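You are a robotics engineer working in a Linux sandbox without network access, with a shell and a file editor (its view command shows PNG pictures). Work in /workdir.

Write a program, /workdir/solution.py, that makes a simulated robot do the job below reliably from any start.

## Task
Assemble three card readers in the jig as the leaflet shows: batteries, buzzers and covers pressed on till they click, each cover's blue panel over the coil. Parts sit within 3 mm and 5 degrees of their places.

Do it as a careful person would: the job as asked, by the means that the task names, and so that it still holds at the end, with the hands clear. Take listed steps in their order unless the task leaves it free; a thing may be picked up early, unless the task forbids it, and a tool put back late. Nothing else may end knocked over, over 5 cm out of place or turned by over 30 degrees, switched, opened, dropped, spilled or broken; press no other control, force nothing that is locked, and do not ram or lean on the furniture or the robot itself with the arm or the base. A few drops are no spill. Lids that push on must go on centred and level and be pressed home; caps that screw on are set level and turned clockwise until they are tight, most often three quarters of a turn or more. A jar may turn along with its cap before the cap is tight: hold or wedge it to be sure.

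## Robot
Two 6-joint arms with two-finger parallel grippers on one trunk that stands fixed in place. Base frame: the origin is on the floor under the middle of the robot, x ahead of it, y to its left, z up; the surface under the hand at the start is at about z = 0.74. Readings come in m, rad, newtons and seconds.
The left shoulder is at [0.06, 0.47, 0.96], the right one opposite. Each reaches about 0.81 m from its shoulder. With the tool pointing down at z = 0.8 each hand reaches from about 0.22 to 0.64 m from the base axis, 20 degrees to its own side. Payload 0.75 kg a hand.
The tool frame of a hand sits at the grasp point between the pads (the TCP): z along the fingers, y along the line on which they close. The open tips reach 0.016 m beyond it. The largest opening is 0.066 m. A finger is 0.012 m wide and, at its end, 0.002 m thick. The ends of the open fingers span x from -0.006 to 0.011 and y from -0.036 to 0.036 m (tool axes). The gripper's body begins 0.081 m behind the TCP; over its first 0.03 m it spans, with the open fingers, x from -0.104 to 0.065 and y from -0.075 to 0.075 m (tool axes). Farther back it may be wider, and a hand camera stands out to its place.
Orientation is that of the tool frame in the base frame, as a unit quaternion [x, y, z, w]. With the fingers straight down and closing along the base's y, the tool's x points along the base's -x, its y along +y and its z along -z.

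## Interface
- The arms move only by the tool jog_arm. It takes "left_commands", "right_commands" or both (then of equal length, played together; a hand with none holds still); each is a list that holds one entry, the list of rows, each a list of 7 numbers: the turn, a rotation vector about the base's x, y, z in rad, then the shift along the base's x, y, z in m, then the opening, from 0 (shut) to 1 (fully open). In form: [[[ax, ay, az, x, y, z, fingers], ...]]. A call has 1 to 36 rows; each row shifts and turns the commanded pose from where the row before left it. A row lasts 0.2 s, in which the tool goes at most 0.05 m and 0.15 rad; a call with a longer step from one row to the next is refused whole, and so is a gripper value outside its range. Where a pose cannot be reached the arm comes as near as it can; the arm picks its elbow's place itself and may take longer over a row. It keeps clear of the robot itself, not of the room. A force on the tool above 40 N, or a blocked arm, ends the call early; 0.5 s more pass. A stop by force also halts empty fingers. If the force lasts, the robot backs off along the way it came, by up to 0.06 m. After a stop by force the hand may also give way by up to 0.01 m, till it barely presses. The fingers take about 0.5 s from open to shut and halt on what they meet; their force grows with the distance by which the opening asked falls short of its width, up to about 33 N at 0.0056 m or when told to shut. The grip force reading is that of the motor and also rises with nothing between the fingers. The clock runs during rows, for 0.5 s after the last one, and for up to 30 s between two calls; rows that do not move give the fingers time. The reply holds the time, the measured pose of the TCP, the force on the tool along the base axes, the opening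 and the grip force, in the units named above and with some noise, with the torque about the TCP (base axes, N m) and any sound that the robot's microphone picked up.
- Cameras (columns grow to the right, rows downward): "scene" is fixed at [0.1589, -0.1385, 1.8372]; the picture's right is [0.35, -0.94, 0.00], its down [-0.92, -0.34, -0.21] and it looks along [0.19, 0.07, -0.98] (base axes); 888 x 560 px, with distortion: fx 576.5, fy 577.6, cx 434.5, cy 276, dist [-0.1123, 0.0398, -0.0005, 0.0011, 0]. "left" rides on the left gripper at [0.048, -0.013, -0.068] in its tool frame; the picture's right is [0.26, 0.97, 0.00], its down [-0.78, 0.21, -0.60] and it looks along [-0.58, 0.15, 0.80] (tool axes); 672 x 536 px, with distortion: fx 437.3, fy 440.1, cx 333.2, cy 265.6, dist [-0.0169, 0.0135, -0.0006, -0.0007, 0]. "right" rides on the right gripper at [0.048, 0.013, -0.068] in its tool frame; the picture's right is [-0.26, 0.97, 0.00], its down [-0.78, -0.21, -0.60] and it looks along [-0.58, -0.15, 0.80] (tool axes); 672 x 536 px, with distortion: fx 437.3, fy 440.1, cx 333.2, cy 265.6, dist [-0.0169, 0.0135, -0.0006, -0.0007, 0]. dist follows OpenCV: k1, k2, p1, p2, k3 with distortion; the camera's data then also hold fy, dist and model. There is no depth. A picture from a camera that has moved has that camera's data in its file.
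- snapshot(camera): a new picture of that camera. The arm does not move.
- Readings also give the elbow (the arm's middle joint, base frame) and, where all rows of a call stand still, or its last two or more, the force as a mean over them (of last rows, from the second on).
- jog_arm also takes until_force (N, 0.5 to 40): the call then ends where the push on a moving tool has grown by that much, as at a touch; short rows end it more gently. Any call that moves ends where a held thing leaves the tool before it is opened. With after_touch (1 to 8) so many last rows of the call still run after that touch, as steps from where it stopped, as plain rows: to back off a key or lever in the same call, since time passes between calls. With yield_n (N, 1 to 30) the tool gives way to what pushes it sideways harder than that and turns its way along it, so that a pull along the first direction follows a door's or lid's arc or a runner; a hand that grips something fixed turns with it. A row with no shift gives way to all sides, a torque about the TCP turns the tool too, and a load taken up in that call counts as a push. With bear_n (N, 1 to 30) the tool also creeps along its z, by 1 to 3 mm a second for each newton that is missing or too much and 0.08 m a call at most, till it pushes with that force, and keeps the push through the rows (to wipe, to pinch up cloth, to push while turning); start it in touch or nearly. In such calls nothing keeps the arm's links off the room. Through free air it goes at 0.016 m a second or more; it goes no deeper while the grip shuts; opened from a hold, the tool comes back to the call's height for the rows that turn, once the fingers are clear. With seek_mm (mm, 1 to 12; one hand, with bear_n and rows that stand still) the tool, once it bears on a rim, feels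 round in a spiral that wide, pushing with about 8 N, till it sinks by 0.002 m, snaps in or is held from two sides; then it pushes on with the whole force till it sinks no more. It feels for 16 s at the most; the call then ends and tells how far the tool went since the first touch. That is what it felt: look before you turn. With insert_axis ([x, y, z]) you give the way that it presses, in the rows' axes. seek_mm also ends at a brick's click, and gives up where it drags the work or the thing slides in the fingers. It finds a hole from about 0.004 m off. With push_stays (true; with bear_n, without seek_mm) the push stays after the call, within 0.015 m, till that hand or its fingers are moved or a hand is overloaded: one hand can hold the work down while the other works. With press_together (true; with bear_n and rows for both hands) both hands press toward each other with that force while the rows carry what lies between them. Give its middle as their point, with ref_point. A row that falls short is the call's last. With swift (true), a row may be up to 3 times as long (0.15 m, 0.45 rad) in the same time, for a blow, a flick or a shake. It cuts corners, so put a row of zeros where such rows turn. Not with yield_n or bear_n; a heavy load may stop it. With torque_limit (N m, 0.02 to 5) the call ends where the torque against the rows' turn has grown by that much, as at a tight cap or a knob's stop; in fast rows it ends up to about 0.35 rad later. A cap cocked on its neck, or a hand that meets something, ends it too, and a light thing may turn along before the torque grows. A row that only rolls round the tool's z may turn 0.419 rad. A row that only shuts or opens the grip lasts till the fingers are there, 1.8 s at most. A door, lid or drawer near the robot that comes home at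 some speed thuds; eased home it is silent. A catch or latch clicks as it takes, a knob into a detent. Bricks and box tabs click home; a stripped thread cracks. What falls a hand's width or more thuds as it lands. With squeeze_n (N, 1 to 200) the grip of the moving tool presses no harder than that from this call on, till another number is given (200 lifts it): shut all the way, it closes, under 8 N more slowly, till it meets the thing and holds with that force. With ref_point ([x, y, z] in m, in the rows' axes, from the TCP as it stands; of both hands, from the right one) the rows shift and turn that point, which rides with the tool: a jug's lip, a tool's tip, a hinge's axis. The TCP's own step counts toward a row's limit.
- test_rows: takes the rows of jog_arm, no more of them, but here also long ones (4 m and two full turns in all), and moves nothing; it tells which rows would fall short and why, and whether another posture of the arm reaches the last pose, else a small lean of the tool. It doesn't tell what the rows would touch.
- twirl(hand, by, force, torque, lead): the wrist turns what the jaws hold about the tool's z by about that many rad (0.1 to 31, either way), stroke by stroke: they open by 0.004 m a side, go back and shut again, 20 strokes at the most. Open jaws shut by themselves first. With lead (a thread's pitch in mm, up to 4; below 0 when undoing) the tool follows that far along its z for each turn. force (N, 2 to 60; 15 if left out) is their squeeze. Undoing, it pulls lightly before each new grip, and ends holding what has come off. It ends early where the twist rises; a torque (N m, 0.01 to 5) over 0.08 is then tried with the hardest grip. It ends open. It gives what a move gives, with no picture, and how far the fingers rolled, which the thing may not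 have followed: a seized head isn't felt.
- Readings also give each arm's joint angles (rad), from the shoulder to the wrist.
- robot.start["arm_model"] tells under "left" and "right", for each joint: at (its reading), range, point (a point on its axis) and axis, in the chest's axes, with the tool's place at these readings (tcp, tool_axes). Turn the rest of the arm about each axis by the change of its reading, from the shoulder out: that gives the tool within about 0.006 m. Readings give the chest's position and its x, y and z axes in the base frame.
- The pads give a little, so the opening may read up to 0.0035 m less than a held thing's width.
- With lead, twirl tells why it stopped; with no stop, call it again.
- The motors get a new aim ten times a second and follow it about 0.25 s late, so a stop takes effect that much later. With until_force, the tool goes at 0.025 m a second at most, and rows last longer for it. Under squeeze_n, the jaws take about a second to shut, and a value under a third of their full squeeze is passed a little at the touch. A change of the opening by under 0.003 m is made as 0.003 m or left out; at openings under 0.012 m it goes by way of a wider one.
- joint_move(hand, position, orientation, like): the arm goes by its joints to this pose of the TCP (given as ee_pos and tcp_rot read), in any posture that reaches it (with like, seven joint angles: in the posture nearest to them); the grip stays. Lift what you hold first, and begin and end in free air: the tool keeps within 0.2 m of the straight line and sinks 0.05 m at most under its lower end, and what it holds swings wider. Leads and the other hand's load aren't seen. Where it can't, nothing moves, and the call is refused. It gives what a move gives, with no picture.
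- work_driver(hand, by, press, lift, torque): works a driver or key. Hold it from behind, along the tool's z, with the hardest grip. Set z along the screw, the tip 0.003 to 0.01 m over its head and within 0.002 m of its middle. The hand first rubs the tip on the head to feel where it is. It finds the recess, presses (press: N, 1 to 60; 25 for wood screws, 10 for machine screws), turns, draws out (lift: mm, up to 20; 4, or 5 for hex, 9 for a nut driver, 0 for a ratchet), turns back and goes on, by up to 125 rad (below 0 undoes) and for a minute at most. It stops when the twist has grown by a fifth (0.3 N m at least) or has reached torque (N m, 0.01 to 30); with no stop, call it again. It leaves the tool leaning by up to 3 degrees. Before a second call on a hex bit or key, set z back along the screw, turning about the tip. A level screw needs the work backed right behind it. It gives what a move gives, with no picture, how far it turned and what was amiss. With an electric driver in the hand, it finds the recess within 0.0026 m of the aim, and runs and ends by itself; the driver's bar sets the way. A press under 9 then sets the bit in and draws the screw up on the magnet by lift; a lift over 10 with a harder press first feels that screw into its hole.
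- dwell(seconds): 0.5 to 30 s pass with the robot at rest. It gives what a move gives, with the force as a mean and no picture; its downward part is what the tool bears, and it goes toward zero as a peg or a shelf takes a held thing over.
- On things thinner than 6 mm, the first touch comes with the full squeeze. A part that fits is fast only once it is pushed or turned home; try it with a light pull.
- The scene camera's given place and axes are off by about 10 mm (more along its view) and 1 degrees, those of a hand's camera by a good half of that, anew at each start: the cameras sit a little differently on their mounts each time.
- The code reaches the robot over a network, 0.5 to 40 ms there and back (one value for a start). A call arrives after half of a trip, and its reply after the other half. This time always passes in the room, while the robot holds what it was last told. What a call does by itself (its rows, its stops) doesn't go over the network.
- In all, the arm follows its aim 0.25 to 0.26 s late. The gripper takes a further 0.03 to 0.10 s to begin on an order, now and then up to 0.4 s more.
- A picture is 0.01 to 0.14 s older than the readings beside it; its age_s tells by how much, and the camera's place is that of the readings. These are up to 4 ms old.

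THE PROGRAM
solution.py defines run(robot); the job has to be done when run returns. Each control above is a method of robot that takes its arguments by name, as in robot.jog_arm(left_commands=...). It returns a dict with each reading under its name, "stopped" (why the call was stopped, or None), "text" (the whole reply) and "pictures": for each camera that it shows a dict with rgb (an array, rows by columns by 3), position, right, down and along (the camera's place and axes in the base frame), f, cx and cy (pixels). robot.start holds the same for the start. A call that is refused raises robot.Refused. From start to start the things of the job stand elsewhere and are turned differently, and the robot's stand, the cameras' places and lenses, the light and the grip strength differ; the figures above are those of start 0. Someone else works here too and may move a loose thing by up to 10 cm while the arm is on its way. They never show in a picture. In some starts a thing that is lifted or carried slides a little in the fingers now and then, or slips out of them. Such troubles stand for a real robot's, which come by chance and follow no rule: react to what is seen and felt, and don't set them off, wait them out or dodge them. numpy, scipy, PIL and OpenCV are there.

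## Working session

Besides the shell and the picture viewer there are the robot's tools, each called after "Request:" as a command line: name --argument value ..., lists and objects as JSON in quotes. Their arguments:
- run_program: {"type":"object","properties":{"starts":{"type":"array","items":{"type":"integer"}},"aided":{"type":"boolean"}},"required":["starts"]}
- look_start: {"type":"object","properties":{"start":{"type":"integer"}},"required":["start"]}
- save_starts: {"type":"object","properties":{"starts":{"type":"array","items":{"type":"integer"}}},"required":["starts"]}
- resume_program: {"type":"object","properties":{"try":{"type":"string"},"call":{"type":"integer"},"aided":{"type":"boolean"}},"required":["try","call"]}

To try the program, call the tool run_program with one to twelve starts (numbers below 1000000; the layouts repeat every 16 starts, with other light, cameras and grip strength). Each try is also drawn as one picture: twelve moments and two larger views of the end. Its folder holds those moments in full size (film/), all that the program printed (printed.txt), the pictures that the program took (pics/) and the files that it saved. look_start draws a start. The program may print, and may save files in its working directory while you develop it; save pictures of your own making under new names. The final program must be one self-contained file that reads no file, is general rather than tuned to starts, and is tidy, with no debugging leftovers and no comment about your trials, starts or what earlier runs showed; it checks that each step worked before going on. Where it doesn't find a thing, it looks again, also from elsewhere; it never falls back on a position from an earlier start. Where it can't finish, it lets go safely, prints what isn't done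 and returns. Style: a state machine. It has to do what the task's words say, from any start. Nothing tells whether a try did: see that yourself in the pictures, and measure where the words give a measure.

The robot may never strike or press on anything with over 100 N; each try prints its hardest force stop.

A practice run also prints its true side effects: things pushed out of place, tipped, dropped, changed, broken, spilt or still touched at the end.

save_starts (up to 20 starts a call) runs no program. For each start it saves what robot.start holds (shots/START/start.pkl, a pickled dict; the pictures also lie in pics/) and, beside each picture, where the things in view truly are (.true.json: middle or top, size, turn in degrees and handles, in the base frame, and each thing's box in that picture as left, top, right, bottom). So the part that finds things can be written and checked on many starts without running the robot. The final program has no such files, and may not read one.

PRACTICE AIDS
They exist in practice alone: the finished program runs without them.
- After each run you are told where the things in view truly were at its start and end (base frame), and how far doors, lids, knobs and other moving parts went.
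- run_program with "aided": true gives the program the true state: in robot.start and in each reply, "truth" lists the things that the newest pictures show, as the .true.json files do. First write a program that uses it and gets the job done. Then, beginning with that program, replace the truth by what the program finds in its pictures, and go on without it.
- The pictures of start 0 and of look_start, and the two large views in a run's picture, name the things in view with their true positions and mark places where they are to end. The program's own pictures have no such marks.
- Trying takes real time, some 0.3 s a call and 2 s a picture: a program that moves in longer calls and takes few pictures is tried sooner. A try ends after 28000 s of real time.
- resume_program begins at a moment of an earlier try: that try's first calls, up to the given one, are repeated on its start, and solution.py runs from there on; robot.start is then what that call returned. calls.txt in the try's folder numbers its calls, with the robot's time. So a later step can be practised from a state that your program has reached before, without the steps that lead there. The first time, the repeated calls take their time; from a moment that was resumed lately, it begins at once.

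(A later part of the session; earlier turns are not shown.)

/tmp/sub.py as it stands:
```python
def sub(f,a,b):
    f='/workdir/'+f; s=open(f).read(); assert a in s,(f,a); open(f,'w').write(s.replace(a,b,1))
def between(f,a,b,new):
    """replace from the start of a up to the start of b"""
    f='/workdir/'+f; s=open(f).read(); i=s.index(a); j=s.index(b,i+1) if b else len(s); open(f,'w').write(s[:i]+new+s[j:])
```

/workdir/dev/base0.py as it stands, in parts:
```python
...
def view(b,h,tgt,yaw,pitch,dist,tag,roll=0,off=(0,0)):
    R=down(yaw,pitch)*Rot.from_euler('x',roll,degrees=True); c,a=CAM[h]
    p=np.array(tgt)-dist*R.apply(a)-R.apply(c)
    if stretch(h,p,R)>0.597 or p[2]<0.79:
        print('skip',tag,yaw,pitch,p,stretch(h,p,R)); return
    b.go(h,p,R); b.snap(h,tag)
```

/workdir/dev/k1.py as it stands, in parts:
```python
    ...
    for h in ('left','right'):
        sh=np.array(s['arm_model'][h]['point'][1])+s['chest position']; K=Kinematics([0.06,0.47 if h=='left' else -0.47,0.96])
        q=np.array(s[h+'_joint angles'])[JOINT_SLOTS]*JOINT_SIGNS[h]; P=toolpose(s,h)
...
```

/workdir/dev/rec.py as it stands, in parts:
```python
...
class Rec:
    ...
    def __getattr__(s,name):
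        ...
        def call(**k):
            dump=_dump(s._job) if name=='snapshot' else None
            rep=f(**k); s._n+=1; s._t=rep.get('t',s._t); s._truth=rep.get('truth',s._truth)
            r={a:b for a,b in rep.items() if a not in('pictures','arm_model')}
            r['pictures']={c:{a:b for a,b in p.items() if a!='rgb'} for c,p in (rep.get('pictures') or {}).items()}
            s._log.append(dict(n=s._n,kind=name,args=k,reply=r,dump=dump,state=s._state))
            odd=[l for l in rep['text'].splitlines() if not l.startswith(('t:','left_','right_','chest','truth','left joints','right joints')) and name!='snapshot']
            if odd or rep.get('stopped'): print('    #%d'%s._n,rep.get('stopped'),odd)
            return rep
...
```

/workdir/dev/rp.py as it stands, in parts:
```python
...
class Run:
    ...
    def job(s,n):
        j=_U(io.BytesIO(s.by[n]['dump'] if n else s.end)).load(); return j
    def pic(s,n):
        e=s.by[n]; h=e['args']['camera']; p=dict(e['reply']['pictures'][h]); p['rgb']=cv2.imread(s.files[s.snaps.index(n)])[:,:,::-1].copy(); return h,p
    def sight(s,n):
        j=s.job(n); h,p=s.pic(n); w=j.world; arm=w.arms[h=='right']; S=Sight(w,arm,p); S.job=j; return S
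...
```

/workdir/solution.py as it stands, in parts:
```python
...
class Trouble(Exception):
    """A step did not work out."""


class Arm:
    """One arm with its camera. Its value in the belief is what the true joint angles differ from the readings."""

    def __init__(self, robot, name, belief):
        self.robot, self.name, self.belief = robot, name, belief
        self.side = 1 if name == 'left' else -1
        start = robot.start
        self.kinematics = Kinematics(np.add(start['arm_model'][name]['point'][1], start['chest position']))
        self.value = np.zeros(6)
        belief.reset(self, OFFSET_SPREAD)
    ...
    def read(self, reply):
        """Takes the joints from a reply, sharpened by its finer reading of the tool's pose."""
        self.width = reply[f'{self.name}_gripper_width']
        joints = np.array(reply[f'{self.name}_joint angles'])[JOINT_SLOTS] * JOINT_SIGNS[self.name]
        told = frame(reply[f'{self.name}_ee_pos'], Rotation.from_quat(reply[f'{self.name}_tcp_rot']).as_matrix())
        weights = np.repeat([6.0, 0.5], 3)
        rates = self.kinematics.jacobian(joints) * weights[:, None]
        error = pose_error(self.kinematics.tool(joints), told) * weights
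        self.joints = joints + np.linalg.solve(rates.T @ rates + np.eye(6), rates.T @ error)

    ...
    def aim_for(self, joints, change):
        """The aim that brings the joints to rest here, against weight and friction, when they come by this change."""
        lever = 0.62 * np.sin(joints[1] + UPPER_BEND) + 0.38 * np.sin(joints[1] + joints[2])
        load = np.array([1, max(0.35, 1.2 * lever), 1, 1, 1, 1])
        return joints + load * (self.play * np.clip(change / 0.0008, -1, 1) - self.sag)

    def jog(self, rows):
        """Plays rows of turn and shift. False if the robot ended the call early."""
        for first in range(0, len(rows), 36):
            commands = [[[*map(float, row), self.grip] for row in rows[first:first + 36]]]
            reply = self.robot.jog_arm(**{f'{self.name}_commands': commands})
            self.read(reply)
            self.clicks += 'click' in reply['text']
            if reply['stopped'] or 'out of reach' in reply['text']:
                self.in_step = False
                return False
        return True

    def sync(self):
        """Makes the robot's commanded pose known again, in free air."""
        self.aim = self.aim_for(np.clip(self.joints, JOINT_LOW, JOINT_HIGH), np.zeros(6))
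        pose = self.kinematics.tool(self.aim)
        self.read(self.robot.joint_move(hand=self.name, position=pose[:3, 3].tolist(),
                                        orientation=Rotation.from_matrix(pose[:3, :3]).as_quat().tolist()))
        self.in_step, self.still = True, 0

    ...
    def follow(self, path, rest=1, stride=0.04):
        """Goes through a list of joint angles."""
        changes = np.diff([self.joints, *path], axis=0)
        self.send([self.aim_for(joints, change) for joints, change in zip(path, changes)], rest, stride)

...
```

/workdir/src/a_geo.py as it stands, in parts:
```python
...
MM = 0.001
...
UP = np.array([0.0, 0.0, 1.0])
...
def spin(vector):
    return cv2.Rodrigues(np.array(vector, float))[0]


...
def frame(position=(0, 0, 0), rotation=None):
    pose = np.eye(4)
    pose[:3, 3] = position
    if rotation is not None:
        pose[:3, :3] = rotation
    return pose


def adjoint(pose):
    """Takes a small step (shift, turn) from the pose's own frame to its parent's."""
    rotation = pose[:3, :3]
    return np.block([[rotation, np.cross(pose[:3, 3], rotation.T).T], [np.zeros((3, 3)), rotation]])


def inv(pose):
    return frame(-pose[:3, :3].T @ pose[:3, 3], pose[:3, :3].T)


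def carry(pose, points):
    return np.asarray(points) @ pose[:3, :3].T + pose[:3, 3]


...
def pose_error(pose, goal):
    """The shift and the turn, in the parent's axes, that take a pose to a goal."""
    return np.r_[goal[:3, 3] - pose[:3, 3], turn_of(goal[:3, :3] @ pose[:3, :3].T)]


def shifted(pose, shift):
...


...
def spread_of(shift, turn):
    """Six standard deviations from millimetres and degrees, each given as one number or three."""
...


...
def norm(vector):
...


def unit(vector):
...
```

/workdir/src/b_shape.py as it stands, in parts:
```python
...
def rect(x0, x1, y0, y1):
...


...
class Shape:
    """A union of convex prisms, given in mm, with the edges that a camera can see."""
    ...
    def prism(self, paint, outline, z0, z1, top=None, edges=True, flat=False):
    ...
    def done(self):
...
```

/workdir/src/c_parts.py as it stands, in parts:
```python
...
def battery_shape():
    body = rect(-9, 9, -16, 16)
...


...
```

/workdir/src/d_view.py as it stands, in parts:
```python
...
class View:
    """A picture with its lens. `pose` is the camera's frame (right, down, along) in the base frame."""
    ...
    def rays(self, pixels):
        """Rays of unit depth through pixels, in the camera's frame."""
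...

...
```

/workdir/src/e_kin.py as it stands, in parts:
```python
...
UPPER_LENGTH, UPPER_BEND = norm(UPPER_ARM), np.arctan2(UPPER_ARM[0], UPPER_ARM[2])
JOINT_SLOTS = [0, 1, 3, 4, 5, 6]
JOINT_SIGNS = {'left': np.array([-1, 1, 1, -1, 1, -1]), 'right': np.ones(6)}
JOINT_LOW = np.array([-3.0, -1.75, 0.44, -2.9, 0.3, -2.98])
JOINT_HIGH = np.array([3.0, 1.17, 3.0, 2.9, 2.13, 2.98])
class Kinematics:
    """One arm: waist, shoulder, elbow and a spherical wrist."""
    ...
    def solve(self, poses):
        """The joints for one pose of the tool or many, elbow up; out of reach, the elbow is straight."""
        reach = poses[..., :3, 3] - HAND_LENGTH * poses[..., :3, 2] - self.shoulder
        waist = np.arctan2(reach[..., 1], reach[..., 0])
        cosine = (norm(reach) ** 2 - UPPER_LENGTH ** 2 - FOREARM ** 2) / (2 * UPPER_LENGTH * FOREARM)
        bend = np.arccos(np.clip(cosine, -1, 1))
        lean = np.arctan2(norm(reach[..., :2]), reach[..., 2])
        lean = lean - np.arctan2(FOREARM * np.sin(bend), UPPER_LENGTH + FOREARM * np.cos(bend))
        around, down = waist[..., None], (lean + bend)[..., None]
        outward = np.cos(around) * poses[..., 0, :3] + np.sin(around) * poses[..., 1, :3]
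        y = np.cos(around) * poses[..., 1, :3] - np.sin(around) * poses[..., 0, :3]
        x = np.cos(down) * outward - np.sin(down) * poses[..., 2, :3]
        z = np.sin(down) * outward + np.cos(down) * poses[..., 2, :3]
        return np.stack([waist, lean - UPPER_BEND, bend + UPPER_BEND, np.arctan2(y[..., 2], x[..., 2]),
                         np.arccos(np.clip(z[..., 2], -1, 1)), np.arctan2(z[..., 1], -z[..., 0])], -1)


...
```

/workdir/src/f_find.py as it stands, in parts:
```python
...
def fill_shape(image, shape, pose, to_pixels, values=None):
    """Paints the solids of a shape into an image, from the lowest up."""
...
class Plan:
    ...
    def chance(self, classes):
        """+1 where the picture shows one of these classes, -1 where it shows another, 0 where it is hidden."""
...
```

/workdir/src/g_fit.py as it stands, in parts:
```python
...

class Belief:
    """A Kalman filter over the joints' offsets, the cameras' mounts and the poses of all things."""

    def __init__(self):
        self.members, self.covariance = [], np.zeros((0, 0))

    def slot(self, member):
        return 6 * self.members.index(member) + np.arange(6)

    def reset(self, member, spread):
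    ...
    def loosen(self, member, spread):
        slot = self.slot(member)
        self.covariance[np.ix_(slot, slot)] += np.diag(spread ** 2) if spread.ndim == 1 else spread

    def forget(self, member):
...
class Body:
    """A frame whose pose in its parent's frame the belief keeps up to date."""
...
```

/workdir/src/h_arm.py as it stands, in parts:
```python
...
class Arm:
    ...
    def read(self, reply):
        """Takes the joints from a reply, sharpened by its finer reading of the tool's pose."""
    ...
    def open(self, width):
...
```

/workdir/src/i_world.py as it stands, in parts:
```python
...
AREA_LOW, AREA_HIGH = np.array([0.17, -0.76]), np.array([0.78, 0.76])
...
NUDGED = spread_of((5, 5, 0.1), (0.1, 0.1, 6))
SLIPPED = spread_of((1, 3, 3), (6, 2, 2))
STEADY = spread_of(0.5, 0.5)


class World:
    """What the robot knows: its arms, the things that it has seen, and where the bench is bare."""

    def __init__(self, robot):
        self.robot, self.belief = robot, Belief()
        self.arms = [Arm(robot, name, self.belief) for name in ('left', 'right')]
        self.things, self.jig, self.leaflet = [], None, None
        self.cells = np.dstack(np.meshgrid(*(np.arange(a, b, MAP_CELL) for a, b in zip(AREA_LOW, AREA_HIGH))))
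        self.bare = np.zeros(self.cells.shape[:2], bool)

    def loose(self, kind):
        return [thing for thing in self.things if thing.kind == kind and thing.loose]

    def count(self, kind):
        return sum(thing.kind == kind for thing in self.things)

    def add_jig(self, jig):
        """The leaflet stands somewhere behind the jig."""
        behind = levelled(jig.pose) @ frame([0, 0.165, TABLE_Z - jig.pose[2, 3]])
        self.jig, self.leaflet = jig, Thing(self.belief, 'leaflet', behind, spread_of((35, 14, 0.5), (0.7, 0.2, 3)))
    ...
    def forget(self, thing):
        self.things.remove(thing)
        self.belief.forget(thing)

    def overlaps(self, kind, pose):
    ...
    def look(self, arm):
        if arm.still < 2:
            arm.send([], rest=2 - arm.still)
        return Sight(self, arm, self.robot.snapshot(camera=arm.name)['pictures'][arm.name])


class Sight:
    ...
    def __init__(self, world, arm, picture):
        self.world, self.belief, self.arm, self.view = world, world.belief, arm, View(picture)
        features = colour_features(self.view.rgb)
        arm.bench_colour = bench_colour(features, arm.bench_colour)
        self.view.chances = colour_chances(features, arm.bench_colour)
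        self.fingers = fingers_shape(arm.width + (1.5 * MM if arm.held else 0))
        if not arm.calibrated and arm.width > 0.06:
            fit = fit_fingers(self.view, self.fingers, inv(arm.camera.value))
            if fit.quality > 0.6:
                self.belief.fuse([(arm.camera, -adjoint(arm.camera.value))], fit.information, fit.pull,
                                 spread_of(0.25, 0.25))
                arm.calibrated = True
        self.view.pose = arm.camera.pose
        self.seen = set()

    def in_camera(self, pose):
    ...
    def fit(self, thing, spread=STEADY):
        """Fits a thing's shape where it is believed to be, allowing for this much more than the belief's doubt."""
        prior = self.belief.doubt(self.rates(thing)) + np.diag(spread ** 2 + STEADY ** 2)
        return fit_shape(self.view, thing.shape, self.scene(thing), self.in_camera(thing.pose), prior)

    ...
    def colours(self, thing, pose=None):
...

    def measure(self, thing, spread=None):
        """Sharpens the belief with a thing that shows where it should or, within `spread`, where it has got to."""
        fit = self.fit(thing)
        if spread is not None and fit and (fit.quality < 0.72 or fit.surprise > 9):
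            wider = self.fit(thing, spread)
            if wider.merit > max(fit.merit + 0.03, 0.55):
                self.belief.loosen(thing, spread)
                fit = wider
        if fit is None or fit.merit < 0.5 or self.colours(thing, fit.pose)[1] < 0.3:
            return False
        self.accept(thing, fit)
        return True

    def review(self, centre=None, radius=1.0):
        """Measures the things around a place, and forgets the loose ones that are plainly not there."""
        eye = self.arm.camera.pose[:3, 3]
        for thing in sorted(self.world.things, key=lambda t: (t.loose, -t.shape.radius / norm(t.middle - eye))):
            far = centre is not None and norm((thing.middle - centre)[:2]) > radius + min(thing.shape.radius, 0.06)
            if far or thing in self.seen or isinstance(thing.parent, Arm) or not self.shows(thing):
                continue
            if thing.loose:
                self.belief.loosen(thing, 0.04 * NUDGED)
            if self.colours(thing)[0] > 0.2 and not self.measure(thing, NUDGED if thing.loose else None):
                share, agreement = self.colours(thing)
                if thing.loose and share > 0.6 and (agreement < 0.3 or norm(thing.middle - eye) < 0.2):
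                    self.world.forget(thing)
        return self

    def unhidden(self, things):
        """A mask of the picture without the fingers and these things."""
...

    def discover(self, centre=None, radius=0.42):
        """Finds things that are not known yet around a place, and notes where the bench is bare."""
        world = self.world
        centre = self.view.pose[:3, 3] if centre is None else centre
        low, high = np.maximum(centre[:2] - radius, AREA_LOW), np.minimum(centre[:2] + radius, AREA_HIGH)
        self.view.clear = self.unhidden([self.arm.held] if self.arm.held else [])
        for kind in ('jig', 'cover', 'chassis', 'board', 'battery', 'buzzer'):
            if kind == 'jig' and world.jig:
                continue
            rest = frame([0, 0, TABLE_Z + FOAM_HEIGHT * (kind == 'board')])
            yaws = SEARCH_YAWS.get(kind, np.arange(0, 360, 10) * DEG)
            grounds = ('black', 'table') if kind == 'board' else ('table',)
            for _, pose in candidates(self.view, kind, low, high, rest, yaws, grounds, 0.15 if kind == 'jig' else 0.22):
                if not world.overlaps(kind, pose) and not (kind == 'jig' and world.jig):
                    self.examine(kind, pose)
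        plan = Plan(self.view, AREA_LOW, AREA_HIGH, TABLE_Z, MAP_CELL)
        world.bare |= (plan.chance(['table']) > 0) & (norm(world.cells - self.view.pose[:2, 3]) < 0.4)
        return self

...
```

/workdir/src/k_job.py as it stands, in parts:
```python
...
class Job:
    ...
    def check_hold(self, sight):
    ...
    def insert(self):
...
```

View /workdir/v/a.png

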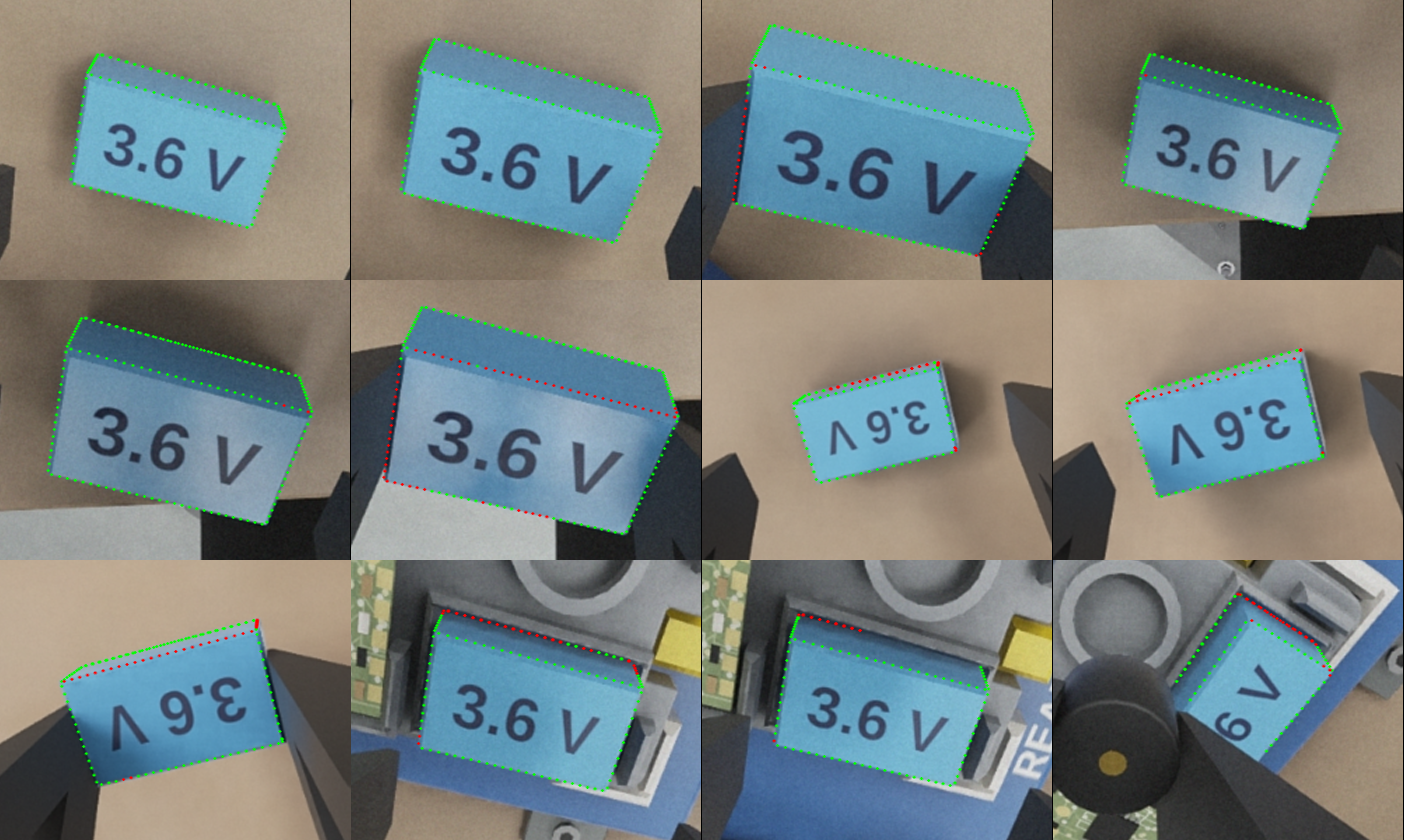

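```bash
cd /workdir; cat dev/sub.py; python3 - <<'EOF'
import pickle,numpy as np
np.set_printoptions(precision=1,suppress=True,linewidth=200)
for r in ('011_start22','011_start6'):
    o=pickle.load(open(f'/workdir/runs/{r}/out.pkl','rb'))
    for n,v,tr in o:
        if v=='e': print(n,len(tr),(tr[0]*[1e3,1e3,1e3,57,57,57])+[0,0,11,0,0,0], np.nanmax(np.abs(tr[:,5]))*57, (-tr[:,2]*1e3))
EOF
```

```text
def sub(f,a,b):
    f='/workdir/'+f; s=open(f).read(); assert a in s,(f,a); open(f,'w').write(s.replace(a,b,1))
def between(f,a,b,new):
    """replace from the start of a up to the start of b"""
    f='/workdir/'+f; s=open(f).read(); i=s.index(a); j=s.index(b,i+1) if b else len(s); open(f,'w').write(s[:i]+new+s[j:])
A 12 [ 1.1 -0.4  0.9  0.1 -0.2  0.1] 0.1508956342796493 [10.1  7.2  5.4  5.2  5.2  5.4  5.4  5.4  nan  3.6  1.   0.3]
A 6 [ 1.1 -0.7  1.8 -0.3 -0.4  0.2] 0.19269735421877263 [9.2 6.6 nan 4.8 1.1 0.2]
B 15 [ 1.5 -2.   7.3 -0.6 -0.4  0.1] 0.3965393145784487 [ 3.7  6.8  7.8  5.8  5.4  5.4  5.3  5.4  5.5  nan  5.8  2.3  2.2  0.9 -1.1]
B 7 [ 1.  -1.7  4.9 -0.6 -0.4  0.2] 0.39675293485890306 [ 6.1  6.9  nan  7.2  4.2  3.2 -0.5]
C 9 [ 0.9 -0.2  0.3  0.   0.1  0.1] 0.2745461198806634 [10.7  8.5  6.   6.2  nan  4.9  3.7  2.1 -0.8]
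C 9 [ 0.3  0.4 -0.   0.2  0.  -0. ] 0.1271894084295305 [11.   9.2  6.8  nan  5.7  3.4  1.4  0.6 -0.2]
A 8 [ 1.2  0.2  0.6 -0.1 -0.3  0. ] 0.05311773845296394 [10.4  7.9  6.1  6.3  nan  4.2  3.   0.3]
A 7 [ 0.7 -0.5  1.5 -0.2 -0.1 -0.2] 0.20233816604652918 [9.5 7.1 6.9 nan 4.1 2.3 0.2]
B 9 [ 0.9 -0.4  3.7 -0.3 -0.5  0.2] 0.2738516824486258 [7.3 5.6 5.7 5.9 nan 6.2 3.8 2.  0.1]
B 13 [ 1.4 -0.6  2.8 -0.2 -0.1  0.2] 0.21569931978458473 [8.2 5.3 5.2 5.1 5.  4.8 4.8 2.5 2.3 2.2 2.3 nan 0.2]
C 7 [ 0.5 -0.7  0.6 -0.2 -0.1 -0.1] 0.190485092108436 [10.4  8.4  6.4  nan  4.4  2.5  0.4]
C 8 [ 0.1 -1.2 -0.2 -0.1 -0.1  0.1] 0.1445661974106002 [11.2  9.2  7.5  4.5  nan  3.3  1.5 -0.2]
```

```bash
cd /workdir; python3 - <<'EOF'
exec(open('dev/sub.py').read())
between('src/c_parts.py','def battery_shape','def buzzer_shape','''def battery_shape():
    body = rect(-9, 9, -16, 16)
    return Shape().prism('sky', rect(-7.8, 7.8, -14.8, 14.8), 0, 1.45, body).prism('sky', body, 1.45, 14).done()


''')
EOF
cat > dev/q4.py <<'EOF'
exec(open('/workdir/dev/rp.py').read())
def slopes(S):
    t=S.arm.held
    mask=fill_shape(np.zeros(S.view.rgb.shape[:2],np.uint8),t.shape,S.in_camera(t.pose),S.view.pixels)
    mask=cv2.erode(mask,np.ones((9,9),np.uint8))*S.unhidden([])
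    g=np.log(cv2.GaussianBlur(S.view.rgb.astype(np.float32).sum(2),(0,0),1.5)+20)
    g=np.dstack(np.gradient(g))
    return g,mask
for run in ('007_start1','007_start8'):
  R=Run(run); prev=None
  for n in R.snaps:
    j=R.job(n)
    if not any(a.held for a in j.world.arms): prev=None; continue
    S=R.sight(n); g,m=slopes(S)
    if prev is not None:
        g0,m0=prev; a=(g0*m0[...,None]).astype(np.float32); 
        c=cv2.matchTemplate(np.pad(g,((12,12),(12,12),(0,0))).astype(np.float32),a,cv2.TM_CCORR)/np.sqrt((a**2).sum()*((g*m0[...,None])**2).sum())
        k=np.unravel_index(c.argmax(),c.shape)
        print(run,n,S.arm.held.kind,int(m0.sum()),'c0 %.2f max %.2f at'%(c[12,12],c.max()),np.array(k)-12)
    prev=g,m
EOF
python3 dev/q4.py
```

```text
007_start1 41 chassis 141165 c0 0.97 max 0.97 at [0 0]
007_start1 49 chassis 143267 c0 0.98 max 0.98 at [0 0]
007_start1 75 chassis 137226 c0 0.13 max 0.54 at [-12   0]
007_start1 83 chassis 140613 c0 0.96 max 0.96 at [0 0]
007_start1 111 chassis 124720 c0 0.86 max 0.89 at [-1  0]
007_start1 118 chassis 125051 c0 0.97 max 0.97 at [0 0]
007_start1 139 board 61611 c0 0.94 max 0.94 at [0 0]
007_start1 147 board 62493 c0 0.94 max 0.94 at [0 0]
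007_start1 173 board 68328 c0 0.94 max 0.96 at [-1  0]
007_start1 181 board 69921 c0 0.97 max 0.97 at [0 0]
007_start1 206 board 73049 c0 0.97 max 0.97 at [0 0]
007_start1 232 board 39814 c0 0.98 max 0.98 at [0 0]
007_start1 240 board 39721 c0 0.99 max 0.99 at [0 0]
007_start1 269 battery 20617 c0 0.98 max 0.98 at [0 0]
007_start1 277 battery 20869 c0 0.99 max 0.99 at [0 0]
007_start1 308 battery 20038 c0 0.94 max 0.94 at [0 0]
007_start1 315 battery 19926 c0 0.98 max 0.98 at [0 0]
007_start1 347 battery 10317 c0 0.98 max 0.98 at [0 0]
007_start1 350 battery 10733 c0 0.95 max 0.95 at [0 0]
007_start1 384 buzzer 7166 c0 0.93 max 0.93 at [0 0]
007_start1 392 buzzer 7121 c0 0.95 max 0.95 at [0 0]
007_start1 424 buzzer 3444 c0 0.72 max 0.80 at [-1  1]
007_start1 432 buzzer 3426 c0 0.98 max 0.98 at [0 0]
007_start1 462 buzzer 3008 c0 0.89 max 0.89 at [0 0]
007_start1 470 buzzer 2993 c0 0.99 max 0.99 at [0 0]
007_start1 498 cover 105651 c0 0.96 max 0.96 at [0 0]
007_start1 503 cover 106393 c0 1.00 max 1.00 at [0 0]
007_start1 531 cover 104221 c0 0.98 max 0.98 at [0 0]
007_start1 557 cover 158410 c0 0.10 max 0.49 at [-8  0]
007_start1 565 cover 159746 c0 0.99 max 0.99 at [0 0]
007_start1 597 cover 104098 c0 0.97 max 0.97 at [0 0]
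007_start1 622 cover 164677 c0 0.98 max 0.98 at [0 0]
007_start1 630 cover 166065 c0 0.99 max 0.99 at [0 0]
007_start8 44 chassis 119088 c0 0.98 max 0.98 at [0 0]
007_start8 52 chassis 119846 c0 0.99 max 0.99 at [0 0]
007_start8 79 chassis 113241 c0 0.87 max 0.87 at [0 0]
007_start8 82 chassis 113559 c0 0.99 max 0.99 at [0 0]
007_start8 117 chassis 113580 c0 0.61 max 0.62 at [-1  0]
007_start8 124 chassis 113666 c0 0.99 max 0.99 at [0 0]
007_start8 147 board 50208 c0 0.92 max 0.92 at [0 0]
007_start8 155 board 50542 c0 0.98 max 0.98 at [0 0]
007_start8 177 board 53790 c0 0.95 max 0.95 at [0 0]
007_start8 185 board 54716 c0 0.97 max 0.97 at [0 0]
```

```bash
cd /workdir; cat > src/h_arm.py <<'EOF'


# -------------------------------------------------------------------- arms

WIDEST = 0.066
TIP = np.array([3.5, 0, 16]) * MM
ERROR_WEIGHTS = np.array([1, 1, 1, 0.05, 0.05, 0.1])

# Per joint: N m/rad; then in rad what weight and friction leave of an aim, and how far the readings may be off.
STIFFNESS = np.array([43.0, 265.0, 227.0, 10.0, 37.0, 10.0])
SAG = np.array([0, 19, 4, 0, 2, 0]) * 1e-3
FRICTION = np.array([2.5, 14, 7, 3, 3, 3]) * 1e-3
PLAY = np.array([4, 24, 14, 4, 3, 3]) * 1e-3
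OFFSET_SPREAD = np.array([25, 10, 12, 60, 25, 25]) * 1e-3
OFFSET_DRIFT = np.array([0.4, 0.4, 0.6, 0.8, 0.8, 0.8]) * 1e-3

NUDGES = np.stack(np.meshgrid(*[np.arange(-14, 15) * 0.5 * MM] * 3), -1).reshape(-1, 3)
NUDGES = NUDGES[norm(NUDGES) > 1.05 * MM]


class Trouble(Exception):
    """A step did not work out."""


class Arm:
    """One arm with its camera. Its value in the belief is what the true joint angles differ from the readings."""

    def __init__(self, robot, name, belief):
        self.robot, self.name, self.belief = robot, name, belief
        self.side = 1 if name == 'left' else -1
        start = robot.start
        self.kinematics = Kinematics(np.add(start['arm_model'][name]['point'][1], start['chest position']))
        self.value = np.zeros(6)
        belief.reset(self, OFFSET_SPREAD)
        self.mount = Body(belief, frame(self.kinematics.shoulder), spread_of(3, 0.2))
        self.read(start)
        self.camera = Body(belief, View(start['pictures'][name]).given, spread_of((5, 5, 10), 0.5), self)
        self.aim, self.lag, self.grip, self.still = self.joints, np.zeros(6), 1.0, 2
        self.held, self.hold_picture, self.clicks = None, None, 0
        self.bench_colour, self.calibrated, self.parked, self.in_step = None, False, False, False

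    def read(self, reply):
        """Takes the joints from a reply, sharpened by its finer reading of the tool's pose."""
        self.width = reply[f'{self.name}_gripper_width']
        joints = np.array(reply[f'{self.name}_joint angles'])[JOINT_SLOTS] * JOINT_SIGNS[self.name]
        told = frame(reply[f'{self.name}_ee_pos'], Rotation.from_quat(reply[f'{self.name}_tcp_rot']).as_matrix())
        weights = np.repeat([6.0, 0.5], 3)
        rates = self.kinematics.jacobian(joints) * weights[:, None]
        error = pose_error(self.kinematics.tool(joints), told) * weights
        self.joints = joints + np.linalg.solve(rates.T @ rates + np.eye(6), rates.T @ error)

    @property
    def misplacement(self):
        return self.mount.value @ frame(-self.kinematics.shoulder)

    def tool(self, joints):
        return self.misplacement @ self.kinematics.tool(joints + self.value)

    def solve(self, poses):
        return self.kinematics.solve(inv(self.misplacement) @ poses) - self.value

    @property
    def pose(self):
        return self.tool(self.joints)

    def jacobian(self, point):
        return self.kinematics.jacobian(self.joints + self.value, point)

    def links(self, pose):
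        rates = self.jacobian(pose[:3, 3])
        return [(self, np.vstack([pose[:3, :3].T @ rates[:3], pose[:3, :3].T @ rates[3:]]))] + self.mount.links(pose)

    def reaches(self, poses, slack=0.0):
        joints = self.solve(poses)
        return ((joints > JOINT_LOW - slack) & (joints < JOINT_HIGH + slack)).all(-1)

    def error(self, goal, point):
        """The shift of a point that rides with the tool, and the turn, that are left to a pose of the tool."""
        return pose_error(self.pose @ frame(point), goal @ frame(point))

    @staticmethod
    def aim_for(joints, change):
        """The aim that brings the joints to rest here, against weight and friction, when they come by this change."""
        lever = 0.62 * np.sin(joints[1] + UPPER_BEND) + 0.38 * np.sin(joints[1] + joints[2])
        load = np.array([1, max(0.35, 1.2 * lever), 1, 1, 1, 1])
        return joints + load * (FRICTION * np.clip(change / 0.0008, -1, 1) - SAG)

    def order(self, control, **arguments):
        """Calls the robot, and notes how far each joint trails its aim when it turns forward."""
        before, self.in_step = self.joints, False
        try:
            reply = control(**arguments)
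        except self.robot.Refused as refusal:
            raise Trouble(f'the {self.name} arm refused a move: {refusal}')
        self.read(reply)
        self.clicks += 'snap' in str(reply.get('heard'))
        off, moved = self.joints - self.aim, self.joints - before
        self.lag = np.where(moved > 0.001, off, np.where(moved < -0.001, off - PLAY, np.clip(self.lag, off - PLAY, off)))
        self.belief.loosen(self, OFFSET_DRIFT * min(1.0, norm(moved)) ** 0.5)
        if reply['stopped'] or 'out of reach' in reply['text']:
            raise Trouble(f'the {self.name} arm was stopped: {reply["stopped"] or "out of reach"}')
        self.in_step = True

    def jog(self, rows, rest=0):
        """Plays rows of turn and shift, then waits `rest` rows."""
        self.still, rows = rest + (0 if rows else self.still), rows + [np.zeros(6)] * rest
        for first in range(0, len(rows), 36):
            commands = [[[*map(float, row), self.grip] for row in rows[first:first + 36]]]
            self.order(self.robot.jog_arm, **{f'{self.name}_commands': commands})

    def sync(self):
        """Makes the robot's commanded pose known again, in free air."""
        self.aim, self.still = self.aim_for(np.clip(self.joints, JOINT_LOW, JOINT_HIGH), np.zeros(6)), 0
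        pose = self.kinematics.tool(self.aim)
        self.order(self.robot.joint_move, hand=self.name, position=pose[:3, 3].tolist(),
                   orientation=Rotation.from_matrix(pose[:3, :3]).as_quat().tolist(),
                   like=np.insert(self.aim * JOINT_SIGNS[self.name], 2, 0).tolist())

    def send(self, aims, rest=0, stride=0.04):
        """Moves the aim through these joint angles."""
        rows = []
        for aim in aims:
            aim = np.clip(aim, JOINT_LOW - [0.04, 0.04, 0.16, 0.04, 0.15, 0.06], JOINT_HIGH + 0.06)
            whole = pose_error(self.kinematics.tool(self.aim), self.kinematics.tool(aim))
            count = int(max(norm(whole[:3]) / stride, norm(whole[3:]) / 0.13, np.abs(aim - self.aim).max() / 0.12)) + 1
            while True:
                poses = [self.kinematics.tool(joints) for joints in np.linspace(self.aim, aim, count + 1)]
                steps = np.array([np.roll(pose_error(a, b), 3) for a, b in zip(poses, poses[1:])])
                if norm(steps[:, :3]).max() < 0.145 and norm(steps[:, 3:]).max() < 0.047:
                    break
                count += 1 + count // 8
            rows, self.aim = rows + list(steps), aim
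        self.jog(rows, rest)

    def follow(self, path, rest=1, stride=0.04):
        """Goes through a list of joint angles."""
        changes = np.diff([self.joints, *path], axis=0)
        self.send([self.aim_for(joints, change) for joints, change in zip(path, changes)], rest, stride)

    def line(self, goal, rest=1):
        """Goes straight to a pose close by, to within some millimetres."""
        start = self.pose
        error = pose_error(start, goal)
        shares = np.linspace(0, 1, int(norm(error[:3]) / 0.012) + 2)[1:]
        poses = [frame(start[:3, 3] + k * error[:3], spin(k * error[3:]) @ start[:3, :3]) for k in shares]
        self.follow(list(self.solve(np.array(poses))), rest, stride=0.02)

    def nudge(self, error, point):
        """Makes the one small shift of the aim that undoes most of an error, given the joints that friction holds."""
        turns = NUDGES @ np.linalg.inv(self.kinematics.jacobian(self.aim))[:, :3].T + self.lag - (self.joints - self.aim)
        moves = np.clip(0, turns, turns + PLAY) @ self.jacobian(carry(self.pose, point)).T
        misses = (error * [1, 1, 1, 0.5, 0.5, 0.5] - moves) * [1, 1, 0.5, 0.02, 0.02, 0.05]
        shift = NUDGES[np.argmin(norm(misses) ** 2 + (0.08 * norm(NUDGES)) ** 2)]
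        self.aim = self.kinematics.solve(shifted(self.kinematics.tool(self.aim), shift))
        self.jog([np.r_[0, 0, 0, shift]])

    def line_up(self, goal, point, tolerance):
        """Comes down to a pose in free air, with a point that rides with the tool this close to its plumb line."""
        for _ in range(2):
            error = self.error(goal, point)
            if norm(error[:2]) < 5 * MM and error[2] < MM and norm(error[3:] * [0.025, 0.025, 0.055]) < tolerance:
                break
            self.line(shifted(goal, np.clip(-error[2] - 4 * MM, 6 * MM, 12 * MM) * UP))
        for attempt in range(14):
            error = self.error(goal, point)
            if error[2] > -MM and norm(error[:2]) < tolerance * max(1, attempt / 6):
                break
            error[2] = np.clip(error[2], min(0.6 * error[2], -2 * MM), 0)
            self.nudge(np.clip(error, -6 * MM, [6 * MM] * 3 + [1] * 3), point)
        return error

    def lower(self, goal, point, stride, steer_to=0.0):
        """Sinks to a pose, or till the tool rests on something. It steers while it is over `steer_to` above it."""
        stalls, error = 0, self.error(goal, point)
        for _ in range(20):
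            if error[2] > -0.4 * MM or stalls == 2:
                break
            before, drop = error[2], np.clip(-error[2], 1.2 * MM, 2 * MM if stalls else stride)
            wanted = error * (-before > steer_to and not stalls)
            wanted[2] = -drop
            self.nudge(wanted, point)
            error = self.error(goal, point)
            stalls = stalls + 1 if error[2] - before < 0.25 * drop else 0
        return error

    def lean(self, joints, point, force):
        """Pushes down with a point of the tool, which rests on something at these joint angles."""
        torque = self.kinematics.jacobian(joints + self.value, carry(self.pose, point))[:3].T @ (-force * UP)
        self.send([self.aim_for(joints, torque * 0.002) + torque / STIFFNESS], rest=1, stride=0.006)

    def relax(self):
        self.send([self.aim_for(self.joints, np.zeros(6))])

    def open(self, width):
        grip = float(np.clip(width / WIDEST, 0, 1))
        if grip != self.grip:
            self.grip = grip
            self.jog([], rest=1)
        for _ in range(2):
            if grip > 0 and abs(self.width - grip * WIDEST) > 2.5 * MM:
                self.jog([], rest=2)
EOF
python3 - <<'EOF'
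import pickle
exec(open('/workdir/dev/rp.py').read())
R=Run('007_start1')
e=R.by[36]; print(e['reply']['text']); print([k for k in e['reply']])
for n in range(33,41): print(n,R.by[n]['kind'],R.by[n]['reply'].get('t'),R.by[n]['reply'].get('left_gripper_width'),R.by[n]['reply'].get('left_grip_force'))
print(R.by[39]['reply'].keys(), R.by[39]['reply']['text'])
print([e['reply']['text'] for e in R.log if e['kind']=='joint_move'][0])
EOF
```

```text
t: 63.6
left_ee_pos: [0.5203, 0.2659, 0.7582]
left_tcp_rot: [-0.011, 1.0, -0.015, 0.006]
left_force: [-2.6, 1.2, -1.3]
left_torque: [-0.01, -0.01, 0.0]
left_gripper_width: 0.0658
left_grip_force: 0.0
left_joint angles: [0.408, 0.782, 0.0, 1.403, 0.028, 0.934, 0.414]
left_elbow: [0.293, 0.3691, 1.1311]
right_ee_pos: [0.2755, -0.4756, 0.9673]
right_tcp_rot: [-0.018, 1.0, -0.023, 0.001]
right_force: [2.0, 0.4, 0.1]
right_torque: [0.04, 0.01, -0.06]
right_gripper_width: 0.0
right_grip_force: 23.7
right_joint angles: [0.017, -0.429, 0.0, 2.307, -0.047, 1.264, -0.005]
right_elbow: [-0.011, -0.471, 1.258]
left joints allow a turn about the tool's z of: [3.491, -2.618]
chest position: [-0.0001, 0.0001, 0.9602]
chest axes: [[1.0, 0.0, 0.0], [0.0, 1.0, 0.0], [0.0, 0.0, 1.0]]
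['stopped', 'text', 't', 'left_ee_pos', 'left_tcp_rot', 'left_force', 'left_torque', 'left_gripper_width', 'left_grip_force', 'left_joint angles', 'left_elbow', 'right_ee_pos', 'right_tcp_rot', 'right_force', 'right_torque', 'right_gripper_width', 'right_grip_force', 'right_joint angles', 'right_elbow', "left joints allow a turn about the tool's z of", 'chest position', 'chest axes', 'truth', 'pictures']
33 jog_arm 61.2 0.0658 0.1
34 jog_arm 61.9 0.0658 0.1
35 jog_arm 62.7 0.0658 0.1
36 jog_arm 63.6 0.0658 0.0
37 jog_arm 65.1 0.0527 30.0
38 jog_arm 66.6 0.0527 29.8
39 snapshot None None None
40 jog_arm 68.9 0.0527 30.1
dict_keys(['stopped', 'text', 'taken', 'truth', 'pictures']) taken
t: 7.3
left_ee_pos: [0.3043, 0.1798, 1.0734]
left_tcp_rot: [0.001, 1.0, 0.006, -0.006]
left_force: [0.6, -1.1, 1.1]
left_torque: [0.03, -0.05, -0.02]
left_gripper_width: 0.066
left_grip_force: 0.1
left_joint angles: [0.869, 0.08, 0.0, 1.428, 0.002, 1.651, 0.867]
left_elbow: [0.1143, 0.4061, 1.254]
right_ee_pos: [0.3463, -0.0641, 0.9924]
right_tcp_rot: [-0.003, 1.0, -0.008, -0.005]
right_force: [-2.2, -3.3, -1.8]
right_torque: [0.07, -0.13, 0.01]
right_gripper_width: 0.066
right_grip_force: 0.1
right_joint angles: [0.956, 0.518, 0.0, 1.047, 0.0, 1.595, 0.951]
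right_elbow: [0.1761, -0.3058, 1.1911]
chest position: [-0.0001, 0.0001, 0.9602]
chest axes: [[1.0, 0.0, 0.0], [0.0, 1.0, 0.0], [0.0, 0.0, 1.0]]
```

```bash
cd /workdir; python3 - <<'EOF'
exec(open('dev/sub.py').read())
f='src/h_arm.py'
sub(f,"        before, self.in_step = self.joints, False\n","        before = self.joints\n")
sub(f,"""            raise Trouble(f'the {self.name} arm refused a move: {refusal}')
""","""            self.in_step = False
            raise Trouble(f'the {self.name} arm refused a move: {refusal}')
""")
sub(f,"""            raise Trouble(f'the {self.name} arm was stopped: {reply["stopped"] or "out of reach"}')
        self.in_step = True
""","""            self.in_step = False
            raise Trouble(f'the {self.name} arm was stopped: {reply["stopped"] or "out of reach"}')
""")
sub(f,"""like=np.insert(self.aim * JOINT_SIGNS[self.name], 2, 0).tolist())
""","""like=np.insert(self.aim * JOINT_SIGNS[self.name], 2, 0).tolist())
        self.in_step = True
""")
between(f,"    def nudge(","    def lean(",'''    def slide(self, shift):
        """Shifts the aim without a turn, which the robot follows more finely than any other move."""
        self.aim = self.kinematics.solve(shifted(self.kinematics.tool(self.aim), shift))
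        self.jog([np.r_[0, 0, 0, shift]])

    def nudge(self, error, point):
        """Makes the one small slide that undoes most of an error, given the joints that friction holds."""
        turns = NUDGES @ np.linalg.inv(self.kinematics.jacobian(self.aim))[:, :3].T + self.lag - (self.joints - self.aim)
        moves = np.clip(0, turns, turns + PLAY) @ self.jacobian(carry(self.pose, point)).T
        misses = (error * [1, 1, 1, 0.5, 0.5, 0.5] - moves) * [1, 1, 0.5, 0.02, 0.02, 0.05]
        self.slide(NUDGES[np.argmin(norm(misses) ** 2 + (0.08 * norm(NUDGES)) ** 2)])

    def lower(self, goal, point, stride, tolerance=np.inf, steer_to=-np.inf):
        """Sinks in small steps to a pose, or till the tool rests on something. Returns the height left.

        While it is over `steer_to` above the pose, it steers a point that rides with the tool to within `tolerance`."""
        stalls, free, error = 0, self.aim, self.error(goal, point)
        for attempt in range(30):
            height = -error[2]
            if height < 0.6 * MM and norm(error[:2]) < tolerance * max(1, attempt / 8):
                break
            drop = np.clip(0.65 * height, np.clip(height, 1.2 * MM, 2 * MM), 2 * MM if stalls else stride)
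            error *= height > steer_to and not stalls
            error[2] = -drop * (height >= 0.6 * MM)
            self.nudge(error, point)
            error = self.error(goal, point)
            stalls = stalls + 1 if height >= 0.6 * MM and height + error[2] < 0.25 * drop else 0
            if stalls == 0:
                free = self.aim
            elif stalls == 2:
                self.slide(self.kinematics.tool(free)[:3, 3] - self.kinematics.tool(self.aim)[:3, 3] + MM * UP)
                break
        return -error[2]

    def line_up(self, goal, point, tolerance):
        """Comes down to a pose in free air, with a point that rides with the tool this close to its plumb line."""
        for _ in range(2):
            error = self.error(goal, point)
            if norm(error[:2]) < 5 * MM and error[2] < 2 * MM and norm(error[3:] * [0.025, 0.025, 0.055]) < tolerance:
                break
            self.line(shifted(goal, np.clip(-error[2] - 4 * MM, 6 * MM, 12 * MM) * UP))
        return self.lower(goal, point, 6 * MM, tolerance)

''')
between(f,"    def relax(","    def open(","")

f='src/g_fit.py'
sub(f,"+= np.diag(spread ** 2) if spread.ndim == 1 else spread","+= variance(spread)")
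sub(f,"class Belief:",'''def variance(spread):
    """A covariance from six standard deviations, or the covariance that is given."""
    return np.diag(spread ** 2) if spread.ndim == 1 else spread


class Belief:''')

f='src/i_world.py'
sub(f,"SLIPPED = spread_of((1, 3, 3), (6, 2, 2))\nSTEADY = spread_of(0.5, 0.5)\n",'''STEADY = spread_of(0.5, 0.5)
GRIPPED = spread_of((1, 0.4, 1), (1, 2, 1))
SLIPPED = spread_of((3, 0.4, 3), (1, 5, 1))
SIGHT_RANGE = 0.42


def between_fingers(hold, spread):
    """The covariance, in a held part's own frame, of a spread given at the fingertips in the tool's axes."""
    rates = adjoint(inv(hold) @ frame(TIP))
    return rates @ variance(spread) @ rates.T
''')
sub(f,"""        self.bare = np.zeros(self.cells.shape[:2], bool)
""","""        self.bare = np.zeros(self.cells.shape[:2], bool)
        self.unseen = np.ones(self.cells.shape[:2]) * (np.abs(self.cells[..., 0] - 0.47) < 0.27)

    def bench(self):
        \"\"\"The corners of the area in which the parts lie.\"\"\"
        middle = self.jig.pose[1, 3] if self.jig else 0
        return np.maximum(AREA_LOW, [0, middle - 0.57]), np.minimum(AREA_HIGH, [1, middle + 0.57])

    def within(self, low, high):
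        return ((self.cells > low) & (self.cells < high)).all(-1)
""")
sub(f,"""        self.things.remove(thing)
        self.belief.forget(thing)
""","""        \"\"\"Drops a thing that is not where it was; the bench round that place is then worth a look.\"\"\"
        self.unseen[norm(self.cells - thing.middle[:2]) < 0.12] = 4
        self.things.remove(thing)
        self.belief.forget(thing)
""")
sub(f,"arm.send([], rest=2 - arm.still)","arm.jog([], rest=2 - arm.still)")
sub(f,"np.diag(spread ** 2 + STEADY ** 2)","variance(spread) + variance(STEADY)")
sub(f,"if self.colours(thing)[0] > 0.2 and not","if self.colours(thing)[0] > (0.03 if thing.kind == 'jig' else 0.2) and not")
sub(f,"    def review(",'''    def check_hold(self):
        """Measures the held part anew, unless it looks as it did when it was last measured. False if that fails."""
        arm, part = self.arm, self.arm.held
        light = np.log(cv2.GaussianBlur(self.view.rgb.sum(2, dtype=np.float32), (0, 0), 1.5) + 20)
        slopes, slipped = np.dstack(np.gradient(light)), between_fingers(part.value, SLIPPED)
        if arm.hold_picture:
            mask, before = arm.hold_picture
            if unit(before.ravel()) @ unit(slopes[mask].ravel()) > 0.6:
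                return True
            self.belief.loosen(part, slipped)
        if not self.measure(part, slipped * (6 if arm.hold_picture else 1), margin=0.1):
            return not arm.hold_picture and self.colours(part)[1] > 0.5
        mask = fill_shape(np.zeros(light.shape, np.uint8), part.shape, self.in_camera(part.pose), self.view.pixels)
        mask = cv2.erode(mask, np.ones((9, 9), np.uint8)) * self.unhidden([]) > 0
        arm.hold_picture = mask, slopes[mask]
        return True

    def review(''')
sub(f,"def measure(self, thing, spread=None):","def measure(self, thing, spread=None, margin=0.03):")
sub(f,"max(fit.merit + 0.03, 0.55)","max(fit.merit + margin, 0.55)")
sub(f,"""    def discover(self, centre=None, radius=0.42):""","""    def discover(self, centre=None, radius=SIGHT_RANGE):""")
sub(f,"""        low, high = np.maximum(centre[:2] - radius, AREA_LOW), np.minimum(centre[:2] + radius, AREA_HIGH)
""","")
sub(f,"""                continue
            rest = frame(""","""                continue
            low, high = np.clip([centre[:2] - radius, centre[:2] + radius], *world.bench())
            rest = frame(""")
sub(f,"""        world.bare |= (plan.chance(['table']) > 0) & (norm(world.cells - self.view.pose[:2, 3]) < 0.4)
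""","""        near = (norm(world.cells - self.view.pose[:2, 3]) < 0.33) & world.within(*world.bench())
        world.bare |= (plan.chance(['table']) > 0) & near
        shown = cv2.erode(plan.shown.astype(np.uint8), np.ones((9, 9), np.uint8)) > 0
        world.unseen[shown & near & world.within(low, high)] *= 0.15
""")
sub(f,"""        if not arm.calibrated and arm.width > 0.06:""","""        if arm.open_view is None and arm.width > 0.06:
            arm.open_view = self.view.rays(np.argwhere(self.unhidden([])[::8, ::8] > 0)[:, ::-1] * 8)
        if not arm.calibrated and arm.width > 0.06:""")
EOF
sed -n 1,25p dev/l1.py; cat dev/p1.py
```

```text
exec(open('/workdir/dev/rp.py').read())
st=loadstart(0); v=View(st['pictures']['left']); tic=inv(MOUNT['left'])
m=fill_shape(np.zeros(v.rgb.shape[:2],np.uint8),fingers_shape(0.066),tic,v.pixels); m=cv2.dilate(m,np.ones((25,25),np.uint8))
X,Y=np.meshgrid(np.arange(0.17,0.78,0.01),np.arange(-0.06,0.66,0.01)); P=np.dstack([X,Y,np.full_like(X,0.75)])
need=(X>0.205)&(X<0.735)&(Y>-0.02)&(Y<0.6)&~((X>0.6)&(Y<0.15))
def cover(T):
    c=T@MOUNT['left']; p=carry(inv(c),P); px=v.pixels(p); ok=v.inside(px,5)&(p[...,2]>0.05)&(norm(p)<0.43)
    ii=np.clip(px.astype(int),0,v.size-1); ok&=m[ii[...,1],ii[...,0]]==0
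    return cv2.erode(ok.astype(np.uint8),np.ones((5,5),np.uint8),borderValue=1)>0
C={}
for x in np.arange(0.22,0.45,0.035):
  for y in np.arange(0.06,0.6,0.04):
    for z in (0.95,1.0):
      for pitch in (-24,-12,0,12):
        for yaw in (-60,-30,0,30,60):
            T=frame([x,y,z],hand_down(yaw*DEG,pitch*DEG)); q=KS['left'].solve(T)
            if ((q>JOINT_LOW+.1)&(q<JOINT_HIGH-.1)).all() and carry(T,BODY_POINTS)[:,0].max()<0.55: C[(round(x,2),round(y,2),z,pitch,yaw)]=cover(T)&need
cnt=np.zeros(X.shape); K=list(C); A=np.array([C[k] for k in K]).reshape(len(K),-1).astype(np.float32)
for i in range(12):
    w=(0.15**cnt*need).ravel(); k=K[np.argmax(A@w)]; cnt+=C[k]; print(k,'once %.3f twice %.3f'%((cnt[need]>0).mean(),(cnt[need]>1).mean()))
cv2.imwrite('/workdir/v/a.png',np.hstack([cv2.resize(m*255,None,fx=.6,fy=.6)[:288],cv2.resize((np.minimum(cnt,4)*60).astype(np.uint8),None,fx=4,fy=4,interpolation=0)]))
# offline planner test on the true layouts
exec(open('/workdir/dev/tools.py').read())
class FR:
    def __init__(s,i): s.start=loadstart(i)
def layout(i):
    T={}
    for c in ('scene','left','right'):
        for t in truth(i,c):
            if t['name'] in KIND: T[tuple(t['centre'])]=t
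    return list(T.values())
def setup(i):
    j=Job(FR(i)); w=j.world; T=layout(i)
    B=np.array([t['centre'] for t in T if t['name']=='reader board'])
    jx,jy=B[:,0].mean()+0.148,B[:,1].mean()-0.242
    w.jig=Thing(w.belief,'jig',frame([jx,jy,0.741],rot_z(-np.pi/2)),STEADY); w.things.append(w.jig)
    for t in T: w.things.append(Thing(w.belief,KIND[t['name']],frame([*t['centre'][:2],t['foot_top_z'][0]],rot_z(t['yaw']*DEG)),STEADY))
    t=[t for t in truth(i,'scene') if t['name']=='leaflet'][0]; w.things.append(Thing(w.belief,'leaflet',frame([*t['centre'][:2],0.74],rot_z(t['yaw']*DEG)),spread_of(3,1)))
    x,y=w.cells[...,0],w.cells[...,1]
    w.bare=(x>jx-0.235)&(x<jx+0.2)&(np.abs(y-jy)<0.6)&~((np.abs(x-B[:,0].mean())<0.04)&(np.abs(y-B[:,1].mean())<0.14))
    return j
if __name__=='__main__':
  for i in [int(a) for a in sys.argv[1:]]:
    j=setup(i); w=j.world; t0=time.time(); out=[]
    for n in range(40):
        try: st=j.choose()
        except Trouble as e:
            out.append('FAIL '+str(e)); s=next(s for s in j.seats if not s.done); p=w.loose(s.kind)[0]; out.append(str(p.pose[:2,3])); s.part,s.done=p,True; p.put(s.pose,STEADY,s.base); continue
        if st==j.finish: break
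        m=j.move; pitch=np.degrees(np.arcsin(-m.grasp.held[2,0]))
        if m.seat: m.seat.part,m.seat.done=m.part,True; m.part.put(m.seat.pose,STEADY,m.seat.base); out.append('%s%d%s:%.0f/%.1f'%(m.part.kind[:2],m.seat.nest,m.arm.name[0].upper(),pitch,m.cost))
        else: m.part.put(m.spot,STEADY); out.append('[%s %s %.0f %.2f,%.2f]'%(m.part.kind[:2],m.arm.name[0].upper(),pitch,*m.spot[:2,3]))
    print(i,'jig',w.jig.pose[:2,3],'%.0fs'%(time.time()-t0),' '.join(out))
```

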